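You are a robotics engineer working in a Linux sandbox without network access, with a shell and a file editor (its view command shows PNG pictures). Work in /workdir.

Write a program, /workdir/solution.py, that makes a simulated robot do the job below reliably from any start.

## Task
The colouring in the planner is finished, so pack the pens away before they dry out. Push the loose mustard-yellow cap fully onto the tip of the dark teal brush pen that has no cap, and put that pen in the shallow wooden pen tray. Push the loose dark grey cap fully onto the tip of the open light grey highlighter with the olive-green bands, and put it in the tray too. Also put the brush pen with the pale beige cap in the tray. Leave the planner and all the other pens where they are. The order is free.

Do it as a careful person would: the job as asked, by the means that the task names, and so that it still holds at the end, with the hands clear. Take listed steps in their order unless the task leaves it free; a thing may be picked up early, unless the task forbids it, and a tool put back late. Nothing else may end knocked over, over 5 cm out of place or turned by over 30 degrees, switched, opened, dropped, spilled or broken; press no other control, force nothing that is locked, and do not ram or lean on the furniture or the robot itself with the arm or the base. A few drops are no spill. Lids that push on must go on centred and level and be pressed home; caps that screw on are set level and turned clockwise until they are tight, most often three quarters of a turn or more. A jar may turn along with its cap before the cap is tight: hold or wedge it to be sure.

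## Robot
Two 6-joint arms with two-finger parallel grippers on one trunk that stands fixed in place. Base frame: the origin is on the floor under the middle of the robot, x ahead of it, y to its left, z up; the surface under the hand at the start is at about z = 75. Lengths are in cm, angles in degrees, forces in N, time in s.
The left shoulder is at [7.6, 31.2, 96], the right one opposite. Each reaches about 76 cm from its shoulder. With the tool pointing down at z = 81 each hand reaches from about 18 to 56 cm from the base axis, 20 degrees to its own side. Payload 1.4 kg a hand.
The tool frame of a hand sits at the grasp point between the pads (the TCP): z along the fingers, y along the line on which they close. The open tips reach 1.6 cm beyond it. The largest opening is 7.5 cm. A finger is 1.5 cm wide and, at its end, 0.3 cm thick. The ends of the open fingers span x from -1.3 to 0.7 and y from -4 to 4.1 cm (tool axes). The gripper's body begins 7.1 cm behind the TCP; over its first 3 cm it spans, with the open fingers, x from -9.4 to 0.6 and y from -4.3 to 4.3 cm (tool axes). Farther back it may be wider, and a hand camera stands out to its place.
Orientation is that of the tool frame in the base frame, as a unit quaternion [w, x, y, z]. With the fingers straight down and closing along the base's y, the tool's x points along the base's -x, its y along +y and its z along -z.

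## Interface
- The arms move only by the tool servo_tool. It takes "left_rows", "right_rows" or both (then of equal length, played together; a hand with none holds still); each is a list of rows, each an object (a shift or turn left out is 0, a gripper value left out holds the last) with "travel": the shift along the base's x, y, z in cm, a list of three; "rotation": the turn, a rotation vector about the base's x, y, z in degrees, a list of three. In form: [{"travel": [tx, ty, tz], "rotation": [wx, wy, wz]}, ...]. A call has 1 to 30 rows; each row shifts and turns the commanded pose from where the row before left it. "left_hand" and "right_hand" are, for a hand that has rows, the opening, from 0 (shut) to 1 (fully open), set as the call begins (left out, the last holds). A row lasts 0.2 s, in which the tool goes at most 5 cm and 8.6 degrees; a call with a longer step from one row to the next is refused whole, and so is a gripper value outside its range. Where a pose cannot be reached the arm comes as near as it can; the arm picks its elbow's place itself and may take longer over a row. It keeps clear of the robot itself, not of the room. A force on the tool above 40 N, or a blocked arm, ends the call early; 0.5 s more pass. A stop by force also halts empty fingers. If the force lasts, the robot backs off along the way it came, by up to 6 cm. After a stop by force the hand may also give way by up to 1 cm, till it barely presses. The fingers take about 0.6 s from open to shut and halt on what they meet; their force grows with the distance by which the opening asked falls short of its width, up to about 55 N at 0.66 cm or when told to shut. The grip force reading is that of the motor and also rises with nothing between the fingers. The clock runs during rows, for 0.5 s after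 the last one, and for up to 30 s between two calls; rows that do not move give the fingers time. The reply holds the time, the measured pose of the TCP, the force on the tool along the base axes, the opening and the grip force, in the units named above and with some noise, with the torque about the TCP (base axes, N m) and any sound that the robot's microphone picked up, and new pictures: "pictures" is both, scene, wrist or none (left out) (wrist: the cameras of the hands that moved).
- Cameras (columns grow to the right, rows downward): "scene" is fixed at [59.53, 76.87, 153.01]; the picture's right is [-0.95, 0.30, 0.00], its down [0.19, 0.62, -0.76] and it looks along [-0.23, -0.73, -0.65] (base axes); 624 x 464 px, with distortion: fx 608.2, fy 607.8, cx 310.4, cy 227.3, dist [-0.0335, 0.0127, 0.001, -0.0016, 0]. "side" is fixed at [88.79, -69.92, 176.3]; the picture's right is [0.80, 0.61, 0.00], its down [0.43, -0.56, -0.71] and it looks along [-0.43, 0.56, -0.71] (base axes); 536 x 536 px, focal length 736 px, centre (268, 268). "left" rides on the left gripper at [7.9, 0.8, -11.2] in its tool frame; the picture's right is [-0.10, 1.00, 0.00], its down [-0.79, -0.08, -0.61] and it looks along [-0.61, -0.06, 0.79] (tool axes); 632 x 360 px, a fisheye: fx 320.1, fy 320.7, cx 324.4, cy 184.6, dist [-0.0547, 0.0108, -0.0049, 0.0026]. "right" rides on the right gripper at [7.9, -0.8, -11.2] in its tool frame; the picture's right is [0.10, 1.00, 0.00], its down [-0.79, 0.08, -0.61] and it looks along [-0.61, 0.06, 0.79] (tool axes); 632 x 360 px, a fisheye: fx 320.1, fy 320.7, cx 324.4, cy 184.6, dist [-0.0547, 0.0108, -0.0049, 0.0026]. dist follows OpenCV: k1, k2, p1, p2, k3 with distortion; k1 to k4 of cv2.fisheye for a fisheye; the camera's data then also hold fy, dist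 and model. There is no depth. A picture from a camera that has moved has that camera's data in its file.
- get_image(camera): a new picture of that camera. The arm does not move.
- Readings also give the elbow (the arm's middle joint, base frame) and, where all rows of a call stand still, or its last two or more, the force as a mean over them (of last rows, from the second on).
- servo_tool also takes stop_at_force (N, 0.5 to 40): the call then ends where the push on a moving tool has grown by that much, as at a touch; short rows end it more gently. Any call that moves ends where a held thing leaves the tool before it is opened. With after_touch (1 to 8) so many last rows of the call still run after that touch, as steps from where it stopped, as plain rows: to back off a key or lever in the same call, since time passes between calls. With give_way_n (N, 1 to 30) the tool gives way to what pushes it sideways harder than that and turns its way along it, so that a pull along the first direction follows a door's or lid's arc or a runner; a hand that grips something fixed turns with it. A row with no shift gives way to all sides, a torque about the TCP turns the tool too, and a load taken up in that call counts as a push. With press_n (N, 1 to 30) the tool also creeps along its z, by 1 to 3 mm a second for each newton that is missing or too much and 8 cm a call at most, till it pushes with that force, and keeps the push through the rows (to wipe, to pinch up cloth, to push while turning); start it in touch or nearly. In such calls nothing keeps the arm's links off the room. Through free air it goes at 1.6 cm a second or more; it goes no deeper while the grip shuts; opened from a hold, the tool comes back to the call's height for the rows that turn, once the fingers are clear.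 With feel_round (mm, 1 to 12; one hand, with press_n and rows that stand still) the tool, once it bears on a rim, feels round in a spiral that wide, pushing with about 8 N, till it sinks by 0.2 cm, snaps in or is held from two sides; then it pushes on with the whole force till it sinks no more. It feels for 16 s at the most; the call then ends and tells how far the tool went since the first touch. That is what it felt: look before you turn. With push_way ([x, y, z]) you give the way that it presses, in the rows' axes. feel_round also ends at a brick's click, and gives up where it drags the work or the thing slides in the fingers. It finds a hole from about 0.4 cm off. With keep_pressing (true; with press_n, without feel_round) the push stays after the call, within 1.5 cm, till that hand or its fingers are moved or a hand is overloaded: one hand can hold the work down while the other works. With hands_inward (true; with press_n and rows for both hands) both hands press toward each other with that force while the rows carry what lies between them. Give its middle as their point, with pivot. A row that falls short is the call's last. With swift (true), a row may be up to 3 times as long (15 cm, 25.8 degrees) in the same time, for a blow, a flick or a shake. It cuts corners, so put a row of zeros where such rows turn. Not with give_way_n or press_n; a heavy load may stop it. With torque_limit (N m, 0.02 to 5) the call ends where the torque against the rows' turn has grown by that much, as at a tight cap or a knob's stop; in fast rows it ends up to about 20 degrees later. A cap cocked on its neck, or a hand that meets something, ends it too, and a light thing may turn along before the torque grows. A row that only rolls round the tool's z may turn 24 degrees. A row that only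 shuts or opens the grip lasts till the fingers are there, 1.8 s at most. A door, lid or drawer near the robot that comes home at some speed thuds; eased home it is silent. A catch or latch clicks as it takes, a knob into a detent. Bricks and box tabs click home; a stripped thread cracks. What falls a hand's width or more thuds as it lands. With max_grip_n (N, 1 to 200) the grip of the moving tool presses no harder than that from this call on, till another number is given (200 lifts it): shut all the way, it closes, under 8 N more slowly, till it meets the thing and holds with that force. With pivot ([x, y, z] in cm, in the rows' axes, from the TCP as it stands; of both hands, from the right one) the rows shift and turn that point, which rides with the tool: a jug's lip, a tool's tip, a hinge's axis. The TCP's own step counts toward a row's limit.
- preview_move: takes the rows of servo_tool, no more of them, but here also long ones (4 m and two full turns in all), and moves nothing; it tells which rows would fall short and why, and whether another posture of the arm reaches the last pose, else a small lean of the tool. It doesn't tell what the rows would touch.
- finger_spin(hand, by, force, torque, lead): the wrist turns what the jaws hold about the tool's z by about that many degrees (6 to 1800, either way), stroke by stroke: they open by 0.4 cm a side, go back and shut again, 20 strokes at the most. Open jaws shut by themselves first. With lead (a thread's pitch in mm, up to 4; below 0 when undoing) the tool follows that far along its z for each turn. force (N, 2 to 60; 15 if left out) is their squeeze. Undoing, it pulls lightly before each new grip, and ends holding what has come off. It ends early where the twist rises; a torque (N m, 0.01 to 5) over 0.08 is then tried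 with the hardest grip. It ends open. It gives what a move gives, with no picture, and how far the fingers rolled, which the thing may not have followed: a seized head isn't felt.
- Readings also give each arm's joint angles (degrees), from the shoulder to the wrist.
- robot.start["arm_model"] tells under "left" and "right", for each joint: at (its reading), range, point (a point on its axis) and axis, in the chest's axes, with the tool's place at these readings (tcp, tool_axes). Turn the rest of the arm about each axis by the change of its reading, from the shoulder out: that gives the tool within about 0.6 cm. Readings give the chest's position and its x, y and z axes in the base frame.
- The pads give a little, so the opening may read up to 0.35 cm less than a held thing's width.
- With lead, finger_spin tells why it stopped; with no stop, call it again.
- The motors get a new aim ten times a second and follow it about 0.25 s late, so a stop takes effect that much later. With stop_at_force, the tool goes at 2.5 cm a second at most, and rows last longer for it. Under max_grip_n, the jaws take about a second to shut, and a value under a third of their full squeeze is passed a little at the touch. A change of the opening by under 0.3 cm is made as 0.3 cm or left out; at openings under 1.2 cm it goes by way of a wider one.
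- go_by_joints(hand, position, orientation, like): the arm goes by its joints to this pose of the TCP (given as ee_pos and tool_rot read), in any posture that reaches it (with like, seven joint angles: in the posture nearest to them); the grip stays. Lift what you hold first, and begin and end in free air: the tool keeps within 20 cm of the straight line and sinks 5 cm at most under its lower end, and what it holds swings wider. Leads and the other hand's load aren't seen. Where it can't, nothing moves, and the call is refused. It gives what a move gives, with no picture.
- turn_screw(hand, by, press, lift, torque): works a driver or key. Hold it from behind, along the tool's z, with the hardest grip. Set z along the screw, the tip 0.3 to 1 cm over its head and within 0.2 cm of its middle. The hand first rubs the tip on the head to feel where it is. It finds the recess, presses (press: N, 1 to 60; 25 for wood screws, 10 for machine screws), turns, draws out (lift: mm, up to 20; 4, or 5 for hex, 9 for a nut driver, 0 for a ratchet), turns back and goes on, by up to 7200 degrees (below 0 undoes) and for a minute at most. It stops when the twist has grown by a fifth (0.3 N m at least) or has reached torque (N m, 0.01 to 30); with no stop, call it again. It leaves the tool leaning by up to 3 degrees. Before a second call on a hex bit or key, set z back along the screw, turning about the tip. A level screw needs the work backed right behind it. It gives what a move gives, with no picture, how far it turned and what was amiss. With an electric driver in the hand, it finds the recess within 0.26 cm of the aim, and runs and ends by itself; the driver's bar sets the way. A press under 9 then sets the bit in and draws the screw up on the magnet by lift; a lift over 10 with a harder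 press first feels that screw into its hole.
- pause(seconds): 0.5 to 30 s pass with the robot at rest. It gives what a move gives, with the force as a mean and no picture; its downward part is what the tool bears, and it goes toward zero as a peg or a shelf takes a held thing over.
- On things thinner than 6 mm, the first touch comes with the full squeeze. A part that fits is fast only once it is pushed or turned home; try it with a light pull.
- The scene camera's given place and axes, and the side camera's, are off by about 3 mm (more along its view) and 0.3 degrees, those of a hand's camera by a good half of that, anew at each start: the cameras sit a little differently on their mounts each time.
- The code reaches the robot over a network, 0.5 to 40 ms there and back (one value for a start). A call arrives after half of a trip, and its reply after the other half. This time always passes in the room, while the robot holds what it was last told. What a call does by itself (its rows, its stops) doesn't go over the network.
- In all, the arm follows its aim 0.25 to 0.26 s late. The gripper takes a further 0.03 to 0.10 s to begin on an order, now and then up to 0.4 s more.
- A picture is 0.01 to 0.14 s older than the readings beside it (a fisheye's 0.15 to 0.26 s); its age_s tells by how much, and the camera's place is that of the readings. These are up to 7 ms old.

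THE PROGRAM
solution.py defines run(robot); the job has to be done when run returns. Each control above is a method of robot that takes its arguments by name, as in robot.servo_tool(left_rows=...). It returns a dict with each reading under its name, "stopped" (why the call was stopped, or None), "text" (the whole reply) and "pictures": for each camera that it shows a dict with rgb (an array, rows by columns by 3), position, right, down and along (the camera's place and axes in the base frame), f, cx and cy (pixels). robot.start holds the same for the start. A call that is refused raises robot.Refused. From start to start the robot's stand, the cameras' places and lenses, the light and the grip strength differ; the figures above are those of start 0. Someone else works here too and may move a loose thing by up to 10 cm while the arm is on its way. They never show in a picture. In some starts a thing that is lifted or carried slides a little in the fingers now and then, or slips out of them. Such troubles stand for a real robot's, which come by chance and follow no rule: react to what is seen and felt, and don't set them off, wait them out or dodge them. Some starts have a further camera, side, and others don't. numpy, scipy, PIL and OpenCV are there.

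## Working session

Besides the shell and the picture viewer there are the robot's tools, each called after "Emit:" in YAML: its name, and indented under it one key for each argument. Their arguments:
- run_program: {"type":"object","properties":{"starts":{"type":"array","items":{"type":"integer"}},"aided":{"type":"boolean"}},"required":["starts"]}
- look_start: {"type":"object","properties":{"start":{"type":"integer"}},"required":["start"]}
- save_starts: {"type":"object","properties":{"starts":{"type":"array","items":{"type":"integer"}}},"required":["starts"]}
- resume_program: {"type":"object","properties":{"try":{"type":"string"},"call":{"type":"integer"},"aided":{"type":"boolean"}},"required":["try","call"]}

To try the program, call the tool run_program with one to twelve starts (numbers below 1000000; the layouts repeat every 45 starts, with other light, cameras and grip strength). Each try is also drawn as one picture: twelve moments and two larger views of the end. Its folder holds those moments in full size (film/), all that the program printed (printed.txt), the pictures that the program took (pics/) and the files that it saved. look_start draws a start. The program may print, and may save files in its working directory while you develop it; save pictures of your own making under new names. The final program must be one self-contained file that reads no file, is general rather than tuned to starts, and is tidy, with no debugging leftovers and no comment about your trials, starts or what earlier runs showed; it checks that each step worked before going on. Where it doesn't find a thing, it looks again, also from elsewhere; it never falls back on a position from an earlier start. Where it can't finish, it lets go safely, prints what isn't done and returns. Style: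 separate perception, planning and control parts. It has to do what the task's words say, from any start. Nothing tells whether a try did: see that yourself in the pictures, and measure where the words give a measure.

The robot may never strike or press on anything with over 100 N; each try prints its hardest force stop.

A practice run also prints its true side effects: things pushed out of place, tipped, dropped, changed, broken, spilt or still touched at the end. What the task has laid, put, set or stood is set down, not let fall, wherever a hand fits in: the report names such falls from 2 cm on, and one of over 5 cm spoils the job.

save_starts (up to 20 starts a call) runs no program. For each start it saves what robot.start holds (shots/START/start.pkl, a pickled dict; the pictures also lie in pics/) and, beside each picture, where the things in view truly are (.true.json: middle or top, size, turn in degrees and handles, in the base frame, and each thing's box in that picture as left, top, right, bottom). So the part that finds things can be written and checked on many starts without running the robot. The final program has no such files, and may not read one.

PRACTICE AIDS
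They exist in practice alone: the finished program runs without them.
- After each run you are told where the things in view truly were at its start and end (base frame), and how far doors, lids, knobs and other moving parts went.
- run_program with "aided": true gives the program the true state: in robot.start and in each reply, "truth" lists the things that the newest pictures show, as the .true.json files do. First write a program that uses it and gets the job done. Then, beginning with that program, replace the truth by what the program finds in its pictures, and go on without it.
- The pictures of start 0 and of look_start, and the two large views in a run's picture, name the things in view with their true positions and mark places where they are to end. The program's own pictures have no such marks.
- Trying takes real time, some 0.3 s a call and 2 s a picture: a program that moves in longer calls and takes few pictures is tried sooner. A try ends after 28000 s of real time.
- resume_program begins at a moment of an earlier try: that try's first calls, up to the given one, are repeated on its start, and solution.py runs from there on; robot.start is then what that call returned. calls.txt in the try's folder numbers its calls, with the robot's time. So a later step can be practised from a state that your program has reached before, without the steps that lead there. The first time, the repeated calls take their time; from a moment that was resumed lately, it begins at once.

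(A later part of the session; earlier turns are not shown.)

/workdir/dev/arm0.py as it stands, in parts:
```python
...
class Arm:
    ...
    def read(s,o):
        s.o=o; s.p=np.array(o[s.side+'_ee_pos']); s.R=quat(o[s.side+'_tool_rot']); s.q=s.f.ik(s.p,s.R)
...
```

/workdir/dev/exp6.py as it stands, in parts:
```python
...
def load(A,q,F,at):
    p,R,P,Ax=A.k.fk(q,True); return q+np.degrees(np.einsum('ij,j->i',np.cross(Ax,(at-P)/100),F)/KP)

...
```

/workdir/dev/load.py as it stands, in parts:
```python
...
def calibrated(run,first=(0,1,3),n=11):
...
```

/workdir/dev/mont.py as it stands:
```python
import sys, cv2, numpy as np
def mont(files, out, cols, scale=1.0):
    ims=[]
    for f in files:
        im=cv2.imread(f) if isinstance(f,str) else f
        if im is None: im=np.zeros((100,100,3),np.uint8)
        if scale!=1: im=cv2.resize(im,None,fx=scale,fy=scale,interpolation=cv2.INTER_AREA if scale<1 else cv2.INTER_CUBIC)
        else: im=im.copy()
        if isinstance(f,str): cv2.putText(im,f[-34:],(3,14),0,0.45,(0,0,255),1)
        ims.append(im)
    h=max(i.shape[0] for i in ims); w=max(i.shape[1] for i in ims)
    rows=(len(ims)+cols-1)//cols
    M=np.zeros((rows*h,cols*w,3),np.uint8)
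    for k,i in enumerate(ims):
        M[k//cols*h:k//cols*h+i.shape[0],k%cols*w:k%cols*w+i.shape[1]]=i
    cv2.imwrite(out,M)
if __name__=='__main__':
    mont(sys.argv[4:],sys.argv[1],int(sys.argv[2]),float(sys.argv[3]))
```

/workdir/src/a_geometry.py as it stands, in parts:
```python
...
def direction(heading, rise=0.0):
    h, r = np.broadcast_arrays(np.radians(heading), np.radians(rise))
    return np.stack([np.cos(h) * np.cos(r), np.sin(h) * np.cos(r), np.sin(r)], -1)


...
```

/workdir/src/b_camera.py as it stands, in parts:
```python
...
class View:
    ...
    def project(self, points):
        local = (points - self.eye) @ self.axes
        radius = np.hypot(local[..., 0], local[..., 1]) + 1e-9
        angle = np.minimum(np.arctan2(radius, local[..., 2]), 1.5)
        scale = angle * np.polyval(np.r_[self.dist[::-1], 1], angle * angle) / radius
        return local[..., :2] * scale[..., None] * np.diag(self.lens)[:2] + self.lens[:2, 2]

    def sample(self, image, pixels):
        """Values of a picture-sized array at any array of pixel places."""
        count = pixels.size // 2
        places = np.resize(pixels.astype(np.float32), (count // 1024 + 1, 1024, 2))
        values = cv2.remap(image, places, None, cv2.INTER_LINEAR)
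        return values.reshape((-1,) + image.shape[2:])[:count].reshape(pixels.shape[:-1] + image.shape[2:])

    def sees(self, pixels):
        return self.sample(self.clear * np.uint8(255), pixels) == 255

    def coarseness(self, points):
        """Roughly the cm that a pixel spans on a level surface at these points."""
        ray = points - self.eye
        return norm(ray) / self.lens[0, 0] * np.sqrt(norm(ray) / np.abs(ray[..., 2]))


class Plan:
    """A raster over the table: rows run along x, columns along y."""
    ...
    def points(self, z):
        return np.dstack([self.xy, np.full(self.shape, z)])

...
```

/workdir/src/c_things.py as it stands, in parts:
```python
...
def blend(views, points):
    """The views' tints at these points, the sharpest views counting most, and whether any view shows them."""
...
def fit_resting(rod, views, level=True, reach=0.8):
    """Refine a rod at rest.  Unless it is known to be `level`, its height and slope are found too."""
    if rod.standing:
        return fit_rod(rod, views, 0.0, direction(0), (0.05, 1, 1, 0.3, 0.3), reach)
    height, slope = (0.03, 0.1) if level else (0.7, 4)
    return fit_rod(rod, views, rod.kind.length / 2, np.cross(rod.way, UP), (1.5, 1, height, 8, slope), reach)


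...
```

```bash
cd /workdir; cat src/c_things.py; cat dev/load.py dev/dbg.py dev/t16.py
```

```text
# ======================================================================
# Perception: pens, caps and the tray
# ======================================================================


def ramp(value, off, on):
    return np.clip((value - off) / (on - off), 0, 1)


def shade(tints, colour):
    """How well tints fit a named colour, from 0 to 1."""
    blue, green, light = np.moveaxis(tints, -1, 0)
    if colour == "warm":
        return ramp(blue, 0.6, 0.38)
    if colour == "wood":
        return ramp(blue, 0.42, 0.3) * ramp(blue, -0.42, -0.28) * ramp(green - 0.25 * blue, -0.14, -0.07)
    if colour == "teal":
        return ramp(blue, 0.4, 0.65) * ramp(green, 0.22, 0.34) * ramp(light, 0.05, -0.12)
    if colour == "light":
        return ramp(blue, 0.4, 0.6) * ramp(green, 0.42, 0.34) * ramp(light, -0.6, -0.35) * ramp(light, 0.42, 0.3)
    if colour == "banded":
        return ramp(blue, 0.7, 0.45) * ramp(green, 0.08, 0.14) * ramp(light, -0.6, -0.35)
    if colour == "dark":
        return ramp(blue, 0.2, 0.4) * ramp(green - 0.35 * blue, 0.13, 0.07) * ramp(light, 0.0, -0.2)
    if colour == "mustard":
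        return ramp(blue, -0.1, -0.3)
    return ramp(blue, 0.16, 0.28) * ramp(blue, 0.62, 0.5) * ramp(green, -0.05, 0.02) * ramp(light, -0.35, -0.1)


def blend(views, points):
    """The views' tints at these points, the sharpest views counting most, and whether any view shows them."""
    total, weights = np.zeros(points.shape), np.full(points.shape[:-1], 1e-9)
    for view in views:
        pixels, coarse = view.project(points), view.coarseness(points)
        weight = view.sees(pixels) * (coarse < 0.35) / (coarse + 0.05) ** 4
        total += view.sample(view.tints, pixels) * weight[..., None]
        weights += weight
    return total / weights[..., None], weights > 1e-6


def likeness(rod, tints_at, least=0.0):
    """How well each of an array of places shows the rod's colours, with bare flanks.
    `tints_at` gives tints and visibility at points."""
    kind, score = rod.kind, np.ones(len(rod.front))
    flanks = [(0.2 * kind.length, 0.9 * kind.length, "warm", side * (kind.radius + 0.6)) for side in (-1, 1)]
    for first, last, colour, offset in [part + (0.0,) for part in kind.colours] + flanks:
        alive = np.flatnonzero(score > least)
        if not len(alive):
            break
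        points = Rod(kind, rod.front[alive], rod.way[alive]).along(np.linspace(first, last, 7))
        across = unit(np.cross(rod.way[alive], UP))[:, None]
        fits = []
        for shift in (-0.42, 0.0, 0.42) if colour == "mustard" else (offset,):
            tints, seen = tints_at(points + shift * across)
            fits.append(np.where(seen, shade(tints, colour), 0.7 if colour in ("warm", "wood") else 0.0))
        score[alive] *= np.minimum(np.max(fits, 0).mean(1) / (0.4 if colour == "banded" else 0.85), 1)
    return score


def best_apart(rods, scores, least, count=4):
    """The best few of an array of places, no two of them alike."""
    chosen, scores = [], scores.copy()
    while len(chosen) < count and len(scores) and scores.max() > least:
        near = (norm(rods.front - rods.front[scores.argmax()]) < 1.5) & (rods.way @ rods.way[scores.argmax()] > 0.9)
        top = near & (scores > 0.9 * scores.max())
        chosen.append(Rod(rods.kind, rods.front[top].mean(0), unit(rods.way[top].mean(0))))
        scores[near] = 0
    return chosen


class TableMap:
    """What a set of views shows at the height of a lying pen."""

    def __init__(self, views, height=TABLE_Z + 0.6):
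        self.views, self.plan, self.height = views, Plan(0.2), height
        self.tints, self.seen = blend(views, self.plan.points(height))

    def tints_at(self, points):
        return self.plan.lookup(self.tints, points), self.plan.lookup(self.seen, points)

    def lying(self, kind):
        """Rough places at which a thing of this kind may lie."""
        first, last, colour = kind.colours[0]
        seeds = self.plan.points(self.height)[(shade(self.tints, colour) > 0.6) & self.seen]
        seeds = seeds[::len(seeds) // 6000 + 1]
        ways = direction(np.arange(0, 360, 2 if kind.length > 10 else 6))
        fronts = seeds[:, None] + ways * (first + last) / 2
        rods = Rod(kind, fronts.reshape(-1, 3), np.tile(ways, (len(seeds), 1)))
        likely = shade(self.tints_at(rods.at(first))[0], colour) * shade(self.tints_at(rods.at(last))[0], colour) > 0.1
        rods = Rod(kind, rods.front[likely], rods.way[likely])
        return best_apart(rods, likeness(rods, self.tints_at, 0.2), 0.2)

    def standing(self, kind):
        """Rough places at which a cap of this kind may stand on its mouth."""
        tops = self.plan.points(self.height + kind.length - 0.8)
        tints, seen = blend(self.views, tops)
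        fronts = tops[(shade(tints, kind.colours[0][2]) > 0.4) & seen] - (kind.length - 0.2) * UP
        rods = Rod(kind, fronts, np.tile(-UP, (len(fronts), 1)))
        return best_apart(rods, upright_likeness(rods, self.views), 0.2)


def upright_likeness(rod, views):
    """How well each of an array of places shows a standing cap, with bare table on both its sides."""
    total, weights = np.zeros(len(rod.front)), np.full(len(rod.front), 1e-9)
    points = rod.along(np.linspace(0.5, rod.kind.length - 0.1, 5))
    for view in views if len(points) else ():
        across = unit(np.cross(points - view.eye, UP)) * (rod.kind.radius + 0.75)
        pixels = view.project(np.stack([points, points + across, points - across]))
        tints = view.sample(view.tints, pixels)
        weight = view.sees(pixels).all((0, 2)) / (view.coarseness(rod.front) + 0.05) ** 2
        total += weight * shade(tints[0], rod.kind.colours[0][2]).mean(1) * shade(tints[1:], "warm").mean(2).prod(0)
        weights += weight
    return total / weights


SCAN_STEP = 0.025


def scan(view, centres, ways, reach):
    """The steps of blueness that the view shows along lines through the centres; NaN where it shows none."""
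    offsets = np.arange(-reach - 0.4, reach + 0.41, SCAN_STEP)
    pixels = view.project(centres[:, None] + offsets[:, None] * ways[:, None])
    blur = np.clip(0.6 / np.median(norm(np.diff(pixels, axis=1))), 2.0, 5.0)
    blue = view.sample(np.ascontiguousarray(view.tints[..., 0]), pixels)
    steps = 3.5 * blur * ndimage.gaussian_filter1d(blue, blur, axis=1, order=1)
    return offsets, np.where(ndimage.minimum_filter1d(view.sees(pixels), 9, axis=1), steps, np.nan)


def centre_of_step(offsets, steps, near):
    weights = np.maximum(np.nan_to_num(steps), 0) ** 2 * (np.abs(offsets - near[:, None]) < 0.17) + 1e-12
    return (weights * offsets).sum(1) / weights.sum(1)


def outline_cues(rod, view, reach, start):
    """Where the view shows the rod's middle line: (place on the rod, normal, offset along it) for each
    station at which both edges show, and the number of stations in view."""
    stations = np.array([(s, np.interp(s, (a, b), (ra, rb)), sign) for a, b, ra, rb, sign in rod.kind.outline
                         for s in np.arange(a, b + 0.01, 0.2) if s >= start])
    back, radius, sign = stations.T
    centres = rod.at(back)
    normals = unit(np.cross(centres - view.eye, rod.way))
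    offsets, lead = scan(view, centres - radius[:, None] * normals, normals, reach)
    _, trail = scan(view, centres + radius[:, None] * normals, normals, reach)
    lead, trail = lead * sign[:, None], -trail * sign[:, None]
    shown = ~np.isnan(lead + trail)[:, len(offsets) // 2] & (angle_between(centres - view.eye, rod.way) % 168 > 12)
    both = np.nan_to_num(np.minimum(ndimage.maximum_filter1d(np.nan_to_num(lead), 5, axis=1),
                                    ndimage.maximum_filter1d(np.nan_to_num(trail), 5, axis=1)))
    both *= np.abs(offsets) <= reach
    near = offsets[both.argmax(1)]
    found = (centre_of_step(offsets, lead, near) + centre_of_step(offsets, trail, near)) / 2
    good = shown & (both.max(1) > 0.16)
    return back[good], normals[good], found[good], shown.sum()


def step_cues(rod, view, reach, start):
    """Where the view shows the rod's ends and colour borders, in the form that outline_cues gives."""
    back, radius, sign, end = np.array([step for step in rod.kind.steps if step[0] >= start], float).T
    sight = unit(rod.at(back) - view.eye)
    sideways = unit(np.cross(sight, rod.way))
    facing = unit(np.cross(sideways, rod.way))
    facing *= -np.sign(dot(facing, sight))[:, None]
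    face_shows = (end > 0) & ((sight @ rod.way < 0) == (back < 1))
    points = rod.at(back) + facing * np.where(face_shows, -radius, radius)[:, None]
    normals = unit(rod.way - sight * (sight @ rod.way)[:, None])
    slant = normals @ rod.way
    steps = 0
    for share in (-0.35, 0.0, 0.35):
        offsets, line = scan(view, points + share * radius[:, None] * sideways, normals, reach)
        steps = steps - line * sign[:, None] / 3
    shifts = offsets[np.abs(offsets) <= reach]
    together = sum(np.interp(shifts * k, offsets, np.clip(np.nan_to_num(line), -0.3, 0.8)) for k, line in zip(slant, steps))
    near = shifts[np.argmax(together - 0.1 * (shifts / reach) ** 2)] * slant
    found = centre_of_step(offsets, steps, near)
    strength = np.array([np.interp(at, offsets, line) for at, line in zip(found, steps)])
    good = np.nan_to_num(strength) > 0.2
    return back[good], normals[good], found[good]


@dataclass
class Fit:
    """A rod as the views show it: the share of its visible outline that was found, that outline's length
    in each view, and the number of ends and borders that fix it lengthwise."""

    rod: Rod
    support: float
    lengths: np.ndarray
    anchors: int

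    @property
    def good(self):
        return self.support > 0.5 and self.lengths.max() > 0.9 and self.anchors > 0


def fit_rod(rod, views, pivot, across, spread, reach=0.8, start=0.0):
    """Refine a rod's place.  `spread` is the doubt about the given one at `pivot` (back from the front):
    lengthwise, along `across` and square to both in cm, then of its direction those two ways in degrees."""
    across = unit(across - rod.way * (across @ rod.way))
    frame = np.array([rod.way, across, np.cross(rod.way, across)])
    spread = np.r_[spread[:3], np.radians(spread[3:])]
    origin, state = rod.at(pivot), np.zeros(5)
    for sideways, lengthwise in ((reach, 1.6 * reach), (0.6 * reach, 1.6 * reach), (0.25, 0.4), (0.2, 0.25)):
        cues, shown = [], 0
        for number, view in enumerate(views):
            *line, count = outline_cues(rod, view, sideways, start)
            shown += count
            for found, mark, error in ((line, number, 2.0), (step_cues(rod, view, lengthwise, start), -1, 1.0)):
                error *= 0.012 + 0.2 * norm(origin - view.eye) / view.lens[0, 0]
                cues += [(back, *normal, offset, error, mark) for back, normal, offset in zip(*found)]
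        if not cues:
            return Fit(rod, 0.0, np.zeros(len(views)), 0)
        cues = np.array(cues)
        normals, (offsets, errors, marks) = cues[:, 1:4] @ frame.T, cues[:, 4:].T
        slope = np.c_[normals, normals[:, 1:] * (pivot - cues[:, :1])]
        wanted = offsets + slope @ state
        for tolerance in sideways * np.array([2, 1, 0.5, 0.25, 0.2]):
            trust = 1 / errors**2 / (1 + ((wanted - slope @ state) / max(tolerance, 0.07)) ** 2) ** 2
            state = np.linalg.solve((slope.T * trust) @ slope + np.diag(spread**-2), (slope.T * trust) @ wanted)
        way = unit(np.r_[1, state[3:]] @ frame)
        rod = Rod(rod.kind, origin + state[:3] @ frame + pivot * way, way)
    agree = np.abs(wanted - slope @ state) < np.where(marks < 0, 0.25, 0.08 + errors)
    lengths = 0.2 * np.array([(agree & (marks == number)).sum() for number in range(len(views))])
    return Fit(rod, min((agree & (marks >= 0)).sum() / max(shown, 1), 1.0), lengths, int((agree & (marks < 0)).sum()))


def fit_resting(rod, views, level=True, reach=0.8):
    """Refine a rod at rest.  Unless it is known to be `level`, its height and slope are found too."""
    if rod.standing:
        return fit_rod(rod, views, 0.0, direction(0), (0.05, 1, 1, 0.3, 0.3), reach)
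    height, slope = (0.03, 0.1) if level else (0.7, 4)
    return fit_rod(rod, views, rod.kind.length / 2, np.cross(rod.way, UP), (1.5, 1, height, 8, slope), reach)


def find_rim(views, guess, reach, swing):
    """The tray near a guess, by the light stripe of its rim, and how plainly its second faintest side shows."""
    step, best = 0.1, (-np.inf, guess, 0.0)
    half = np.round((Tray.INNER + Tray.WALL / 2) / step).astype(int)
    span = int(reach / step)
    along, across = np.meshgrid(*[np.arange(-n - span - 8, n + span + 9) * step for n in half], indexing="ij")
    for heading in guess.heading + swing:
        frame = Tray(guess.middle, heading)
        points = frame.point(along, across, Tray.RIM_Z)
        ridges, weights = np.zeros((2,) + along.shape), np.zeros(along.shape)
        for view in views:
            pixels = view.project(points)
            tints = view.sample(view.tints, pixels)
            light = tints[..., 2]
            weight = ndimage.minimum_filter(view.sees(pixels), 11) / (view.coarseness(points) + 0.1) ** 2
            for axis in (0, 1):
                top, side = ndimage.uniform_filter1d(light, 4, axis, origin=0), ndimage.uniform_filter1d(light, 3, axis)
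                top = (top + np.roll(top, -1, axis)) / 2
                rises = np.clip([top - np.roll(side, shift, axis) for shift in (-4, 4)], -0.2, 0.35)
                ridges[axis] += weight * rises.mean(0) * shade(tints, "warm")
            weights += weight
        sums, counts = [], []
        for axis in (0, 1):
            for store, raster in ((sums, ridges[axis] / (weights + 1e-9)), (counts, (weights > 0) * 1.0)):
                line = ndimage.uniform_filter1d(raster, 2 * half[1 - axis] - 9, 1 - axis)
                for sign in (-1, 1):
                    i, j = half + 8 + sign * half * np.eye(2, dtype=int)[axis]
                    store.append(line[i:i + 2 * span + 1, j:j + 2 * span + 1])
        score = np.sum(sums, 0)
        cell = np.unravel_index(score.argmax(), score.shape)
        if score[cell] > best[0]:
            plain = np.sort([s[cell] / max(c[cell], 0.15) for s, c in zip(sums, counts)])[1]
            best = score[cell], Tray(frame.point(*((np.array(cell) - span) * step), 0)[:2], heading), plain
    return best[1:]


def find_tray(table):
    """The tray, found from the row of teal pens in it, or None."""
    teal = shade(table.tints, "teal") * table.seen
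    cell = np.unravel_index(ndimage.gaussian_filter(teal, 4 / table.plan.step).argmax(), teal.shape)
    middle = table.plan.xy[cell]
    gx, gy = np.gradient(ndimage.gaussian_filter(teal, 1)) * (norm(table.plan.xy - middle) < 6)
    heading = np.degrees(np.arctan2(-2 * (gx * gy).sum(), (gy**2 - gx**2).sum())) / 2
    point = np.r_[middle, Tray.RIM_Z]
    views = sorted(table.views, key=lambda view: view.coarseness(point) + 1 - view.sees(view.project(point)))[:4]
    tray, _ = find_rim(views, Tray(middle, heading), 8.0, np.arange(-3, 3.1, 1.5))
    tray, plain = find_rim(views, tray, 0.6, np.arange(-1.5, 1.6, 0.5))
    return tray if plain > 0.06 else None
import glob,pickle,time,sys,os
for f in sorted(glob.glob('/workdir/src/[a-f]_*.py')): exec(compile(open(f).read(),f,'exec'))
np.set_printoptions(suppress=True,linewidth=200,precision=2)
exec(open('/workdir/dev/mont.py').read().split('if __name__')[0])
def quat_axes(q): return Rotation.from_quat(q,scalar_first=True).as_matrix()
def views_of(run):
    log=pickle.load(open(f'/workdir/runs/{run}/log.pkl','rb')); st=log[0][2]
    K={s:Kinematics(st,s) for s in('left','right')}; V=[]
    for i,(n,k,o) in enumerate(log):
        for s in K:
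            if i and s in o.get('pictures',{}):
                v=View(o['pictures'][s],K[s],K[s].read_joints(np.array(o[s+'_ee_pos']),quat_axes(o[s+'_tool_rot'])),o[s+'_grip_width']); v.o=o; v.n=i; V.append(v)
    return log,K,V
def truth(o,name):
    for t in o.get('truth',[]):
        if t['name']==name and 'centre' in t: return t
def calibrated(run,first=(0,1,3),n=11):
    log,K,V=views_of(run); fn=f'/workdir/out/cal_{run}.pkl'
    if os.path.exists(fn):
        E,P=pickle.load(open(fn,'rb'))
        for s in K: K[s].error=E[s]
        for v,p in zip(V,P): v.place(); v.eye,v.axes=p
    else:
        W=[v for i,v in enumerate(V) if i%11!=2]+[V[2],V[13]]; print(calibrate(W))
        pickle.dump(({s:K[s].error for s in K},[(v.eye,v.axes) for v in V]),open(fn,'wb'))
    return log,K,V
def ortho(v,plan,z):
    px=v.project(plan.points(z)); return (v.sample(v.rgb,px)*np.where(v.sees(px),1,.3)[...,None]).astype(np.uint8)[::-1,::-1,::-1]

def draw_rod(im,v,rod,col=(0,0,255),k=1):
    for a,b,ra,rb,sg in rod.kind.outline:
        s=np.linspace(a,b,6); C=rod.at(s); n=unit(np.cross(C-v.eye,rod.way)); r=np.linspace(ra,rb,6)[:,None]
        for g in(-1,1): cv2.polylines(im,[((v.project(C+g*r*n)+.5)*k*16-8).astype(np.int32)],False,col,1,cv2.LINE_AA,4)
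    for s,r,sg,e in rod.kind.steps:
        H=hand_axes(rod.way+1e-6); ring=rod.at(s)+r*direction(np.arange(0,360,20))@H[:,[1,2,0]].T
        cv2.polylines(im,[((v.project(ring)+.5)*k*16-8).astype(np.int32)],True,(255,0,255),1,cv2.LINE_AA,4)
def draw_tray(im,v,tray,k=1):
    for h in(Tray.INNER,Tray.INNER+.5):
        c=np.array([[1,1],[1,-1],[-1,-1],[-1,1],[1,1]])*h; p=np.concatenate([np.linspace(a,b,20) for a,b in zip(c,c[1:])])
        cv2.polylines(im,[((v.project(tray.point(p[:,0],p[:,1],Tray.RIM_Z))+.5)*k*16-8).astype(np.int32)],False,(255,0,0),1,cv2.LINE_AA,4)

class Rec:
    def __init__(s,robot): s.r=robot; s.start=robot.start; s.log=[('start',{},robot.start)]; s.Refused=robot.Refused
    def __getattr__(s,n):
        f=getattr(s.r,n)
        def g(**k):
            o=f(**k); s.log.append((n,k,o)); return o
        return g
    def save(s):
        import pickle; pickle.dump(s.log,open('log.pkl','wb'))
np.set_printoptions(suppress=True,linewidth=200,precision=2)
def msg(o): return [l for l in o['text'].split('\n') if not l.startswith(('left_','right_','chest','time','left joints','right joints'))]
exec(open('dev/load.py').read())
for run,sh in(('010_start0',(0,0)),('010_start5',(-5,-5)),('010_start6',(-10,0)),('010_start7',(-5,0))):
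    log,K,V=calibrated(run); V=[v for i,v in enumerate(V) if i%11 in(0,1,2,3,4,5,8)]
    t=time.time(); T=TableMap(V); print(run,'map',round(time.time()-t,1))
    t=time.time(); tray=find_tray(T); print('tray',tray.middle-sh,round(tray.heading,2),find_rim(V,tray,.3,np.zeros(1))[1],round(time.time()-t,1))
    print([(lambda r:(*(r[0].middle-tray.middle).round(1).tolist(),float(round(r[0].heading-tray.heading,1)),float(round(r[1],2))))(find_rim([v],tray,1,np.arange(-1,1.1,.5))) for v in V[:7]])
    for kind in(BRUSH_PEN,MUSTARD_CAP,BEIGE_PEN,HIGHLIGHTER,GREY_CAP,PAIRS[0].capped,PAIRS[1].capped):
        t=time.time(); C=T.lying(kind)+(TableMap(V,75.8).standing(kind) if kind is GREY_CAP else []); dt=time.time()-t
        for r in C:
            f=fit_resting(r,V,False); R=Rod(kind,f.rod.front[None],f.rod.way[None])
            lk=upright_likeness(R,V) if r.standing else likeness(R,lambda p:blend(V,p))
            print(f'  {kind.name:20s}',f.rod.middle-np.r_[sh,0],f.rod.way,round(f.support,2),f.lengths.sum().round(1),f.anchors,lk,round(dt,1))
```

```bash
cd /workdir; cat dev/arm0.py; echo ------; cat dev/exp5.py; echo -----; cat dev/exp6.py; echo ----; cat dev/exp7.py; cat dev/mont.py
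```

```text
np.set_printoptions(suppress=True,linewidth=200,precision=2)
def frame(hd,roll=0,phi=0,el=0):
    u=rotv([0,0,hd])@rotv([0,-el,0])@[1,0,0]
    y=unit(np.cross([0,0,-1.],u)); z=np.cross(u,y); R=np.c_[u,y,z]
    return R@rotv([roll,0,0])@rotv([0,phi,0])
class Arm:
    def __init__(s,robot,side):
        s.r=robot; s.side=side; s.k=Kin(robot.start,side); s.f=Fast(s.k); s.read(robot.start); s.qc=s.q.copy()
    def read(s,o):
        s.o=o; s.p=np.array(o[s.side+'_ee_pos']); s.R=quat(o[s.side+'_tool_rot']); s.q=s.f.ik(s.p,s.R)
    def rows(s,q,hold=2,lin=False,step=3.):
        p0,R0=s.k.fk(s.qc); p1,R1=s.k.fk(q)
        n=int(max(1,np.ceil(np.linalg.norm(p1-p0)/step),np.ceil(np.linalg.norm(vrot(R1@R0.T))/7),np.ceil(np.abs(q-s.qc).max()/8)))
        rows=[];p,R=p0,R0
        for t in np.arange(1,n+1)/n:
            pn,Rn=(p0+(p1-p0)*t,rotv(vrot(R1@R0.T)*t)@R0) if lin else s.k.fk(s.qc+(q-s.qc)*t)
            rows.append({'travel':list(pn-p),'rotation':list(vrot(Rn@R.T))}); p,R=pn,Rn
        s.qc=q.copy()
        return rows+[{'travel':[0,0,0]}]*hold
    def goq(s,q,hand=None,hold=2,lin=False,step=3.,quiet=False,**kw):
        assert s.f.margin(q)>0,q
        a={s.side+'_rows':s.rows(q,hold,lin,step)}
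        if hand is not None: a[s.side+'_hand']=hand
        o=s.r.servo_tool(**a,**kw); s.read(o)
        if not quiet: print(s.side,'t',o['time'],'p',s.p,'err',s.p-s.k.fk(q)[0],'dq',s.q-q,'F',o[s.side+'_contact_force'],o[s.side+'_wrist_torque'],'w',o[s.side+'_grip_width'],o['stopped'])
        return o
    def go(s,p,R,**kw): return s.goq(s.f.ik(np.array(p,float),R),**kw)
DB=np.array([.3,.75,.5,.45,.4,.35])
def fine(A,p,R,n=3,**kw):
    q=A.f.ik(np.array(p,float),R); extra=np.zeros(6)
    for i in range(n):
        e=q-A.q
        if i and np.linalg.norm(A.p-p)<0.06 and np.abs(e).max()<.3: break
        if i: extra=np.where(np.sign(e)==sg,extra+np.abs(e),0)
        sg=np.sign(e)
        rows=A.rows(q+sg*(DB*0.9+extra)*(np.abs(e)>.04),hold=2,lin=True)+A.rows(q,hold=0)
        A.read(A.r.servo_tool(**{A.side+'_rows':rows})); print('   fine',A.side,A.p-p,A.q-q)
def pick(A,xy,R,z=76.5,op=.4,pic='wrist'):
    A.go([*xy,84],R,hand=op,quiet=True); fine(A,[*xy,z+1.6],R,2)
    A.go([*xy,z-.7],R,lin=True,step=1); A.go([*xy,A.p[2]-.2],R,hold=0,quiet=True)
    A.goq(A.qc,hand=0,hold=4,pictures=pic); A.go([*xy,84],R,lin=True,pictures=pic)
def place(A,xy,R,z=76.5):
    A.go([*xy,84],R,quiet=True); fine(A,[*xy,z+1.6],R,2)
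    A.go([*xy,z-.6],R,lin=True,step=1); A.goq(A.qc,hand=.35,hold=3); A.go([*xy,84],R,lin=True,pictures='both')
def truth(o,name):
    for t in o.get('truth',[]):
        if t['name']==name and 'centre' in t: return t
def hv(hd): return np.array([np.cos(np.radians(hd)),np.sin(np.radians(hd))])
------
def msg(o): return [l for l in o['text'].split('\n') if not l.startswith(('left_','right_','chest','time','left joints','right joints'))]
def prev(robot,pairs):
    a={};keep=[A.qc.copy() for A,_ in pairs]
    for A,qs in pairs:
        rows=[];p,R=A.k.fk(A.qc)
        for q in qs:
            pn,Rn=A.k.fk(q); rows.append({'travel':list(pn-p),'rotation':list(vrot(Rn@R.T))}); p,R=pn,Rn
        a[A.side+'_rows']=rows
    return robot.preview_move(**a)
KP=np.array([80,80,80,10,10,10.])
def load(A,q,F,at):
    p,R,P,Ax=A.k.fk(q,True); return q+np.degrees(np.einsum('ij,j->i',np.cross(Ax,(at-P)/100),F)/KP)

def ends(o):
    a=truth(o,'ochre brush pen'); b=truth(o,'ochre pen cap')
    da=np.r_[hv(a['yaw']+90)*np.sin(np.radians(a['tilt'])),np.cos(np.radians(a['tilt']))]
    db=np.r_[hv(b['yaw']+270)*np.sin(np.radians(b['tilt'])),np.cos(np.radians(b['tilt']))]
    return np.array(a['centre'])+da*8.95,np.array(b['centre'])-db*2.4,da,db
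def both(robot,L,R,qL,qR,hold=3,**kw):
    a=L.rows(qL,0); b=R.rows(qR,0); n=max(len(a),len(b))+hold
    o=robot.servo_tool(left_rows=a+[{}]*(n-len(a)),right_rows=b+[{}]*(n-len(b)),**kw); L.read(o); R.read(o); return o
def run(robot):
    robot=Rec(robot)
    try:
        L=Arm(robot,'left'); R=Arm(robot,'right')
        R.go([26,5,92],frame(310,40))
        M=np.array([36,22,83.]);hd=145;u=np.r_[hv(hd),0]; RL=frame(hd,15); RR=frame(hd+180,50)
        pL=M-u*6; pR=M+u*5.5
        L.go(pL,RL); fine(L,pL,RL); R.go(pR+u*2,RR)
        for i in range(3):
            fine(R,pR,RR); o=both(robot,L,R,L.qc,R.qc,0,pictures='both')
            tip,mouth,da,db=ends(o); print(tip,mouth,da,db); pR=R.p+(tip+da*0.3-mouth)
        for d in(0,1,2,3,3.6,4):
            fine(R,pR-da*d,RR,2); o=both(robot,L,R,L.qc,R.qc,0,pictures='both')
            tip,mouth,_,db=ends(o); print('d',d,'depth',(tip-mouth)@da,tip-mouth,_,db,L.p-pL,msg(o))
        qL=L.q.copy(); qR=R.q.copy(); pL=L.p; pR=R.p; at=tip
        for f in (2,4,6,8,10,12,15,18,22,26,0):
            o=both(robot,L,R,load(L,qL,da*f,at),load(R,qR,-da*f,at),pictures='both')
            tip,mouth,_,db=ends(o); print('f',f,'depth',round((tip-mouth)@_,2),_,db,L.p-pL,R.p-pR,'\n    ',L.q-qL,R.q-qR,o['left_contact_force'],o['right_contact_force'],o['stopped'],msg(o))
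    finally: robot.save()
-----
def msg(o): return [l for l in o['text'].split('\n') if not l.startswith(('left_','right_','chest','time','left joints','right joints'))]
def prev(robot,pairs):
    a={};keep=[A.qc.copy() for A,_ in pairs]
    for A,qs in pairs:
        rows=[];p,R=A.k.fk(A.qc)
        for q in qs:
            pn,Rn=A.k.fk(q); rows.append({'travel':list(pn-p),'rotation':list(vrot(Rn@R.T))}); p,R=pn,Rn
        a[A.side+'_rows']=rows
    return robot.preview_move(**a)
KP=np.array([80,80,80,10,10,10.])
def load(A,q,F,at):
    p,R,P,Ax=A.k.fk(q,True); return q+np.degrees(np.einsum('ij,j->i',np.cross(Ax,(at-P)/100),F)/KP)

def ends(o):
    a=truth(o,'ochre brush pen'); b=truth(o,'ochre pen cap')
    da=np.r_[hv(a['yaw']+90)*np.sin(np.radians(a['tilt'])),np.cos(np.radians(a['tilt']))]
    db=np.r_[hv(b['yaw']+270)*np.sin(np.radians(b['tilt'])),np.cos(np.radians(b['tilt']))]
    return np.array(a['centre'])+da*8.95,np.array(b['centre'])-db*2.4,da,db
def both(robot,L,R,qL,qR,hold=3,**kw):
    a=L.rows(qL,0); b=R.rows(qR,0); n=max(len(a),len(b))+hold
    o=robot.servo_tool(left_rows=a+[{}]*(n-len(a)),right_rows=b+[{}]*(n-len(b)),**kw); L.read(o); R.read(o); return o

def run(robot):
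    robot=Rec(robot)
    try:
        L=Arm(robot,'left'); R=Arm(robot,'right')
        for p,hd,ro,ph in[([40,42],180,0,-42),([40,42],180,55,0),([46,40],180,0,-30),([32,42],110,0,-42)]:
            Rr=frame(hd,ro,ph)
            L.go([*p,84],Rr,hand=0,quiet=True); L.go([*p,75.3 if ro or ph else 76],Rr,lin=True); q=L.q.copy(); at=L.p+L.R[:,2]*1.5; p0=L.p
            for f in range(8,40,2):
                qq=load(L,q,np.array([0,0,-f]),at)
                o=L.goq(qq,quiet=True); pc,Rc=L.k.fk(qq)
                print(f,'dq',qq-L.q,'dist %.1f ang %.1f'%(np.linalg.norm(pc-L.p),np.linalg.norm(vrot(Rc@L.R.T))),L.p-p0,o['left_contact_force'],msg(o))
                if o['stopped']: L.qc=L.q.copy(); break
            L.goq(q,quiet=True); L.go([*p,84],Rr,quiet=True,lin=True)
    finally: robot.save()
----
SURVEY=[((25,30,97),180,0,5),((38,26,96),180,0,0),((47,22,91),175,0,-15),((33,6,95),170,0,0),((34,24,89),110,0,0),((34,20,89),250,0,0),((34,24,83),150,15,15),((30,-6,92),150,0,0),((33,-14,86),30,-50,0),((34,-12,88),10,-40,35),((32,10,92),160,0,0)]
def run(robot):
    robot=Rec(robot)
    try:
        L=Arm(robot,'left'); R=Arm(robot,'right')
        for A,g in((R,-1),(L,1)):
            A.go([22,48*g,98],frame(180+40*g),quiet=True)
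        robot.get_image(camera='scene')
        for A,g in((L,1),(R,-1)):
            for p,hd,ro,ph in SURVEY:
                o=A.go([p[0],p[1]*g,p[2]],frame(hd*g,ro*g,ph),pictures='wrist',quiet=True)
                if o['stopped'] or len(msg(o))>1: print(p,o['stopped'],msg(o))
            if g==-1 and robot.start['left_ee_pos'][0]==31.66:
              for ph in(0,-15,15):
                qs=[A.f.ik(np.array([x,-7,76.6]),frame(180,0,ph)) for x in np.arange(34,14,-1.)]
                print(ph,msg(prev(robot,[(A,qs)])))
            A.go([22,48*g,98],frame(180+40*g),quiet=True)
    finally: robot.save()
import sys, cv2, numpy as np
def mont(files, out, cols, scale=1.0):
    ims=[]
    for f in files:
        im=cv2.imread(f) if isinstance(f,str) else f
        if im is None: im=np.zeros((100,100,3),np.uint8)
        if scale!=1: im=cv2.resize(im,None,fx=scale,fy=scale,interpolation=cv2.INTER_AREA if scale<1 else cv2.INTER_CUBIC)
        else: im=im.copy()
        if isinstance(f,str): cv2.putText(im,f[-34:],(3,14),0,0.45,(0,0,255),1)
        ims.append(im)
    h=max(i.shape[0] for i in ims); w=max(i.shape[1] for i in ims)
    rows=(len(ims)+cols-1)//cols
    M=np.zeros((rows*h,cols*w,3),np.uint8)
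    for k,i in enumerate(ims):
        M[k//cols*h:k//cols*h+i.shape[0],k%cols*w:k%cols*w+i.shape[1]]=i
    cv2.imwrite(out,M)
if __name__=='__main__':
    mont(sys.argv[4:],sys.argv[1],int(sys.argv[2]),float(sys.argv[3]))
```

View /workdir/start0/pics/000_side.png

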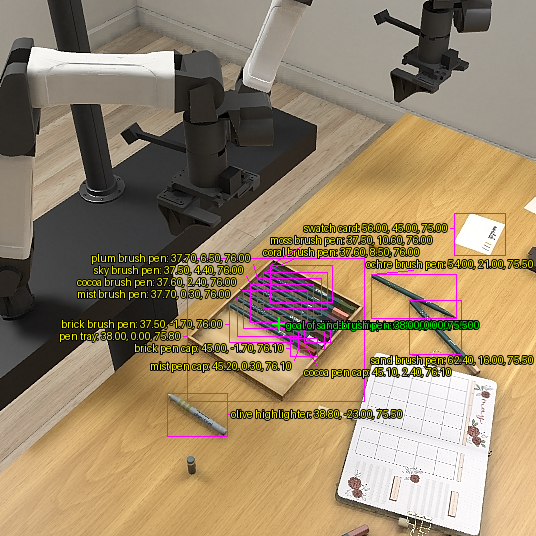

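View /workdir/start0/pics/000_scene.png

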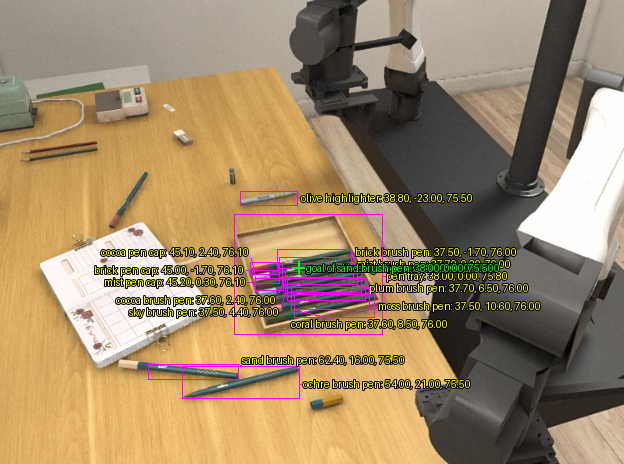

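```bash
cd /workdir; python3 dev/t16.py 2>&1 | head -50
```

```text
010_start0 map 0.4
tray [37.8  0.2] 0.02 0.19745846590862803 1.2
[(0.0, 0.1, -0.5, 0.11), (0.1, 0.1, -0.5, 0.19), (0.0, 0.1, -0.5, 0.13), (0.0, 0.0, 0.0, 0.19), (-0.9, 0.2, -0.5, 0.0), (0.1, 0.1, 0.0, 0.0), (0.0, 0.0, 0.0, 0.0)]
  open brush pen       [35.27  8.78 76.07] [-1.    0.01 -0.01] 0.74 98.4 8 [1.] 0.8
  open brush pen       [35.33 10.84 76.08] [-1.    0.   -0.01] 0.77 101.0 10 [1.] 0.8
  open brush pen       [36.36 10.86 76.1 ] [ 1.   -0.    0.01] 0.67 88.0 8 [0.24] 0.8
  open brush pen       [52.93 21.17 75.55] [-1.  0. -0.] 0.91 129.0 12 [1.] 0.8
  mustard cap          [42.63 28.25 75.59] [ 1.    0.01 -0.02] 0.94 35.4 25 [1.] 0.4
  mustard cap          [42.63 28.28 75.57] [ 1.    0.07 -0.07] 0.87 33.0 25 [1.] 0.4
  mustard cap          [42.63 28.25 75.6 ] [ 1.   -0.01 -0.  ] 0.94 35.6 25 [1.] 0.4
  beige-capped pen     [63.12 15.83 75.61] [ 0.91 -0.41  0.  ] 0.93 87.6 8 [1.] 0.6
  beige-capped pen     [57.33 18.43 75.59] [ 0.91 -0.41  0.01] 0.57 67.0 0 [0.] 0.6
  beige-capped pen     [63.12 15.84 75.61] [ 0.91 -0.41  0.  ] 0.93 87.6 8 [1.] 0.6
  beige-capped pen     [59.18 17.6  75.61] [ 0.91 -0.41 -0.  ] 0.7 77.2 5 [0.] 0.6
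  open highlighter     [ 38.54 -22.86  75.59] [-1.    0.01 -0.  ] 1.0 76.8 58 [1.] 1.4
  open highlighter     [ 39.08 -22.83  75.6 ] [ 1.   -0.01 -0.  ] 0.91 69.4 18 [0.] 1.4
  open highlighter     [ 39.08 -22.83  75.6 ] [ 1.   -0.01 -0.  ] 0.91 69.4 18 [0.] 1.4
  open highlighter     [ 66.63 -31.26  75.58] [-0.43 -0.9  -0.01] 1.0 49.2 6 [0.] 1.4
  grey cap             [ 12.02 -46.31  75.6 ] [0.1  0.99 0.  ] 0.0 0.0 0 [0.96] 2.9
  grey cap             [ 12.01 -45.83  75.6 ] [-0.06 -1.    0.  ] 0.0 0.0 0 [0.95] 2.9
  grey cap             [ 12.04 -44.36  75.6 ] [0.18 0.98 0.  ] 0.0 0.0 0 [0.99] 2.9
  grey cap             [ 12.06 -42.4   75.6 ] [0.17 0.99 0.  ] 0.0 0.0 0 [1.] 2.9
  grey cap             [21.26 -0.94 77.  ] [ 0.  0. -1.] 0.0 0.0 1 [0.41] 2.9
  grey cap             [12.48 21.49 77.  ] [ 0.  0. -1.] 0.0 0.0 0 [0.91] 2.9
  grey cap             [12.26 18.5  77.  ] [ 0.  0. -1.] 0.0 0.0 0 [0.88] 2.9
  grey cap             [12.42 15.72 77.  ] [ 0.  0. -1.] 0.0 0.0 0 [0.89] 2.9
  capped highlighter   [ 37.93 -22.86  75.59] [-1.    0.01 -0.  ] 0.86 76.4 42 [0.] 1.5
  capped highlighter   [ 20.59 -48.76  75.6 ] [-0.07  1.    0.  ] 0.0 0.0 0 [0.45] 1.5
  capped highlighter   [ 66.34 -31.8   75.58] [-0.44 -0.9  -0.01] 1.0 57.2 6 [0.] 1.5
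  capped highlighter   [ 39.7  -22.83  75.61] [ 1. -0.  0.] 0.77 69.8 9 [0.] 1.5
010_start5 map 0.4
tray [38.2  0.5] -0.04 0.21841968157810915 1.4
[(-0.0, 0.1, 0.5, 0.14), (-0.1, 0.1, 0.5, 0.07), (-0.1, 0.2, 0.0, 0.0), (-0.1, -0.0, 0.5, 0.2), (-0.1, 0.2, 0.0, 0.0), (0.6, 0.3, -0.5, 0.0), (-0.1, -0.1, 0.0, 0.0)]
  open brush pen       [35.47 -1.25 76.11] [-1.   -0.   -0.01] 0.94 103.2 10 [1.] 0.6
  open brush pen       [35.43  9.01 76.12] [-1.   -0.   -0.01] 0.91 105.6 9 [1.] 0.6
  open brush pen       [35.47 11.05 76.13] [-1.   -0.01 -0.01] 0.94 106.4 11 [1.] 0.6
  open brush pen       [36.47 11.08 76.1 ] [1.   0.01 0.01] 0.83 94.8 11 [0.25] 0.6
  mustard cap          [42.63 28.53 75.59] [1.   0.01 0.01] 0.9 34.2 27 [1.] 0.6
  mustard cap          [42.63 28.53 75.6 ] [ 1.   -0.    0.02] 0.9 34.0 27 [1.] 0.6
  mustard cap          [42.62 28.54 75.59] [ 1.    0.03 -0.  ] 0.9 34.2 27 [1.] 0.6
  mustard cap          [28.15  9.21 75.77] [ 0.99 -0.13  0.1 ] 0.21 3.0 4 [0.] 0.6
  beige-capped pen     [63.11 16.39 75.58] [ 0.92 -0.4  -0.  ] 0.95 61.2 8 [1.] 0.6
  beige-capped pen     [57.88 18.65 75.59] [ 0.92 -0.4   0.01] 0.62 52.2 0 [0.] 0.6
  beige-capped pen     [38.18  0.82 76.15] [1.   0.   0.01] 0.95 99.6 11 [0.] 0.6
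  beige-capped pen     [38.05 11.09 76.1 ] [1.   0.   0.01] 0.86 91.6 12 [0.] 0.6
  open highlighter     [ 39.04 -22.56  75.63] [-1. -0.  0.] 1.0 65.2 48 [1.] 0.6
  open highlighter     [ 39.54 -22.53  75.62] [1. 0. 0.] 0.92 58.8 14 [0.] 0.6
  open highlighter     [ 20.29 -41.46  75.41] [ 0.44  0.9  -0.01] 0.0 0.0 1 [0.08] 0.6
  open highlighter     [ 19.83 -43.54  75.6 ] [0.42 0.91 0.  ] 0.0 0.0 0 [0.2] 0.6
  grey cap             [ 17.25 -37.15  75.6 ] [-0.24  0.97  0.  ] 0.0 0.0 0 [0.99] 2.5
```

```bash
cd /workdir; cat > dev/t17.py <<'EOF'
exec(open('dev/load.py').read())
ims=[]
for run,sh in(('010_start0',(0,0)),('010_start6',(-10,0))):
    log,K,V=calibrated(run); V=[v for i,v in enumerate(V) if i%11 in(0,1,2,3,4,5,8)]
    plan=Plan(0.16,(10,-52),(80,52)); P=plan.points(75.6)
    tot=np.zeros(P.shape); W=np.full(plan.shape,1e-9)
    for v in V:
        px,c=v.project(P),v.coarseness(P); w=v.sees(px)*(c<.35)/(c+.05)**4
        tot+=v.sample(v.rgb,px)*w[...,None]; W+=w
    ims.append((tot/W[...,None]).astype(np.uint8)[::-1,::-1,::-1])
mont(ims,'out/a.png',2)
EOF
python3 dev/t17.py
```

```text
(no output)
```

View /workdir/out/a.png

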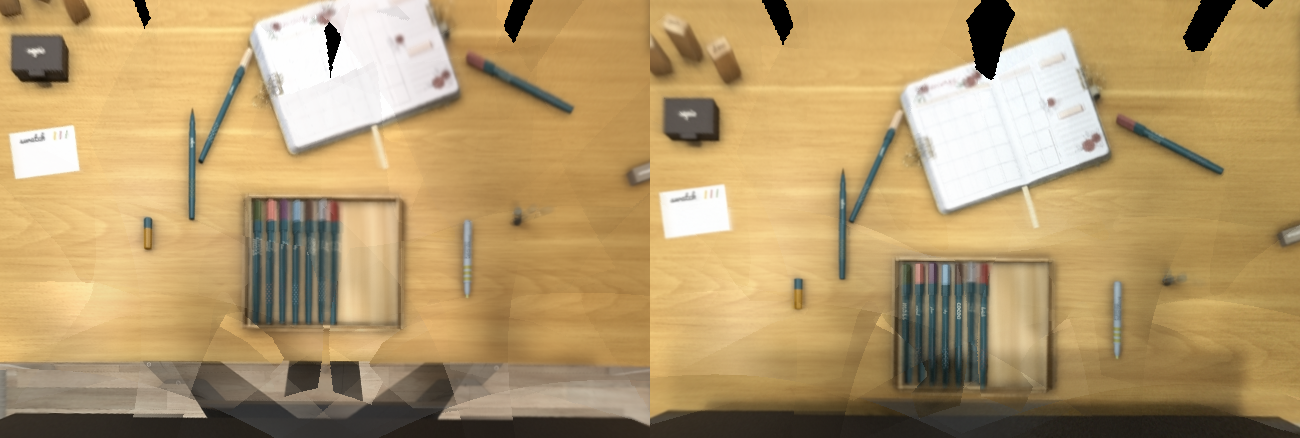

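```bash
cd /workdir; cat > dev/t18.py <<'EOF'
exec(open('dev/load.py').read())
ims=[]
for run,sh in(('010_start0',(0,0)),('010_start5',(-5,-5)),('010_start6',(-10,0)),('010_start7',(-5,0))):
    log,K,V=calibrated(run); V=[v for i,v in enumerate(V) if i%11 in(0,1,2,3,4,5,8)]
    for c,z in(((62,21),75.5),((46,21),75.5),((45,-30.9),78.5),((45,-30.9),76.5)):
        c=np.array(c)+sh
        plan=Plan(0.03,c-3,c+3); P=plan.points(z)
        tot=np.zeros(P.shape); W=np.full(plan.shape,1e-9)
        for v in V:
            px,k=v.project(P),v.coarseness(P); w=v.sees(px)*(k<.35)/(k+.05)**4
            tot+=v.sample(v.rgb,px)*w[...,None]; W+=w
        ims.append((tot/W[...,None]).astype(np.uint8)[::-1,::-1,::-1])
    r=fit_resting(Rod(BRUSH_PEN,np.r_[np.array([62.95,21])+sh,75.55],direction(0)),V); print(r.support,r.rod.front)
    s=np.r_[np.arange(-.6,2.5,.3),np.arange(16.4,19,.3)]; t=blend(V,r.rod.at(s))[0]; print(s);print(t.T)
    P=r.rod.at(s)[:,None]+np.arange(-.9,.91,.1)[:,None]*np.cross(r.rod.way,UP); print(blend(V,P)[0][...,0].sum(1)*.1)
mont(ims,'out/a.png',8,.9)
EOF
python3 dev/t18.py
```

```text
0.9057142857142857 [63.12 21.12 75.55]
[-0.6 -0.3  0.   0.3  0.6  0.9  1.2  1.5  1.8  2.1  2.4 16.4 16.7 17.  17.3 17.6 17.9 18.2 18.5 18.8]
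[[ 0.02  0.01  0.02  0.01 -0.06  0.01  0.33  0.7   0.88  0.93  0.93  0.93  0.93  0.93  0.93  0.92  0.85  0.3   0.08  0.05]
 [ 0.01  0.01  0.01  0.   -0.02  0.01  0.15  0.34  0.44  0.47  0.46  0.45  0.44  0.45  0.45  0.44  0.42  0.15  0.02  0.02]
 [ 0.09  0.08  0.07 -0.02 -0.28 -0.45 -0.51 -0.51 -0.5  -0.51 -0.43 -0.41 -0.42 -0.43 -0.44 -0.45 -0.65 -0.99 -0.16  0.  ]]
[0.03 0.02 0.04 0.04 0.02 0.06 0.21 0.41 0.56 0.64 0.7  0.93 0.93 0.93 0.91 0.89 0.78 0.3  0.14 0.12]
0.9495652173913044 [58.14 16.61 75.54]
[-0.6 -0.3  0.   0.3  0.6  0.9  1.2  1.5  1.8  2.1  2.4 16.4 16.7 17.  17.3 17.6 17.9 18.2 18.5 18.8]
[[ 0.02  0.01  0.02 -0.02 -0.06  0.01  0.37  0.74  0.9   0.97  0.94  0.94  0.94  0.94  0.94  0.93  0.81  0.16  0.1   0.08]
 [ 0.01  0.01  0.01 -0.   -0.01  0.01  0.16  0.36  0.46  0.5   0.47  0.45  0.46  0.45  0.46  0.45  0.39  0.05  0.03  0.02]
 [ 0.1   0.09  0.08 -0.07 -0.29 -0.46 -0.51 -0.51 -0.5  -0.5  -0.43 -0.44 -0.46 -0.45 -0.47 -0.47 -0.7  -0.5  -0.05 -0.  ]]
[0.03 0.03 0.03 0.02 0.01 0.04 0.22 0.44 0.59 0.66 0.73 1.   1.   0.99 0.97 0.94 0.79 0.24 0.18 0.15]
0.9433198380566802 [53.32 21.02 75.53]
[-0.6 -0.3  0.   0.3  0.6  0.9  1.2  1.5  1.8  2.1  2.4 16.4 16.7 17.  17.3 17.6 17.9 18.2 18.5 18.8]
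[[ 0.04  0.04  0.04  0.   -0.03  0.08  0.47  0.79  0.9   0.97  0.95  0.95  0.96  0.95  0.95  0.94  0.59  0.09  0.05  0.05]
 [ 0.01  0.01  0.01 -0.   -0.01  0.03  0.19  0.37  0.44  0.49  0.46  0.47  0.47  0.46  0.46  0.45  0.26  0.02  0.01  0.02]
 [ 0.08  0.08  0.04 -0.15 -0.38 -0.51 -0.52 -0.52 -0.53 -0.55 -0.48 -0.56 -0.57 -0.56 -0.56 -0.56 -0.7  -0.23 -0.1  -0.06]]
[0.06 0.08 0.08 0.07 0.07 0.12 0.32 0.52 0.62 0.71 0.77 0.98 0.96 0.95 0.92 0.89 0.53 0.13 0.09 0.08]
0.9274755927475593 [58.16 20.81 75.56]
[-0.6 -0.3  0.   0.3  0.6  0.9  1.2  1.5  1.8  2.1  2.4 16.4 16.7 17.  17.3 17.6 17.9 18.2 18.5 18.8]
[[ 0.03  0.03  0.04 -0.02 -0.09  0.05  0.5   0.86  0.97  1.01  0.98  0.96  0.95  0.95  0.95  0.94  0.81  0.19  0.1   0.08]
 [ 0.01  0.01  0.01 -0.01 -0.02  0.03  0.22  0.43  0.49  0.52  0.48  0.46  0.46  0.46  0.46  0.45  0.38  0.07  0.02  0.02]
 [ 0.08  0.07  0.05 -0.16 -0.46 -0.57 -0.56 -0.53 -0.51 -0.53 -0.45 -0.47 -0.44 -0.44 -0.45 -0.44 -0.7  -0.55 -0.07 -0.01]]
[0.05 0.06 0.06 0.05 0.04 0.1  0.3  0.53 0.65 0.72 0.79 1.02 1.01 1.   0.99 0.96 0.77 0.25 0.19 0.16]
```

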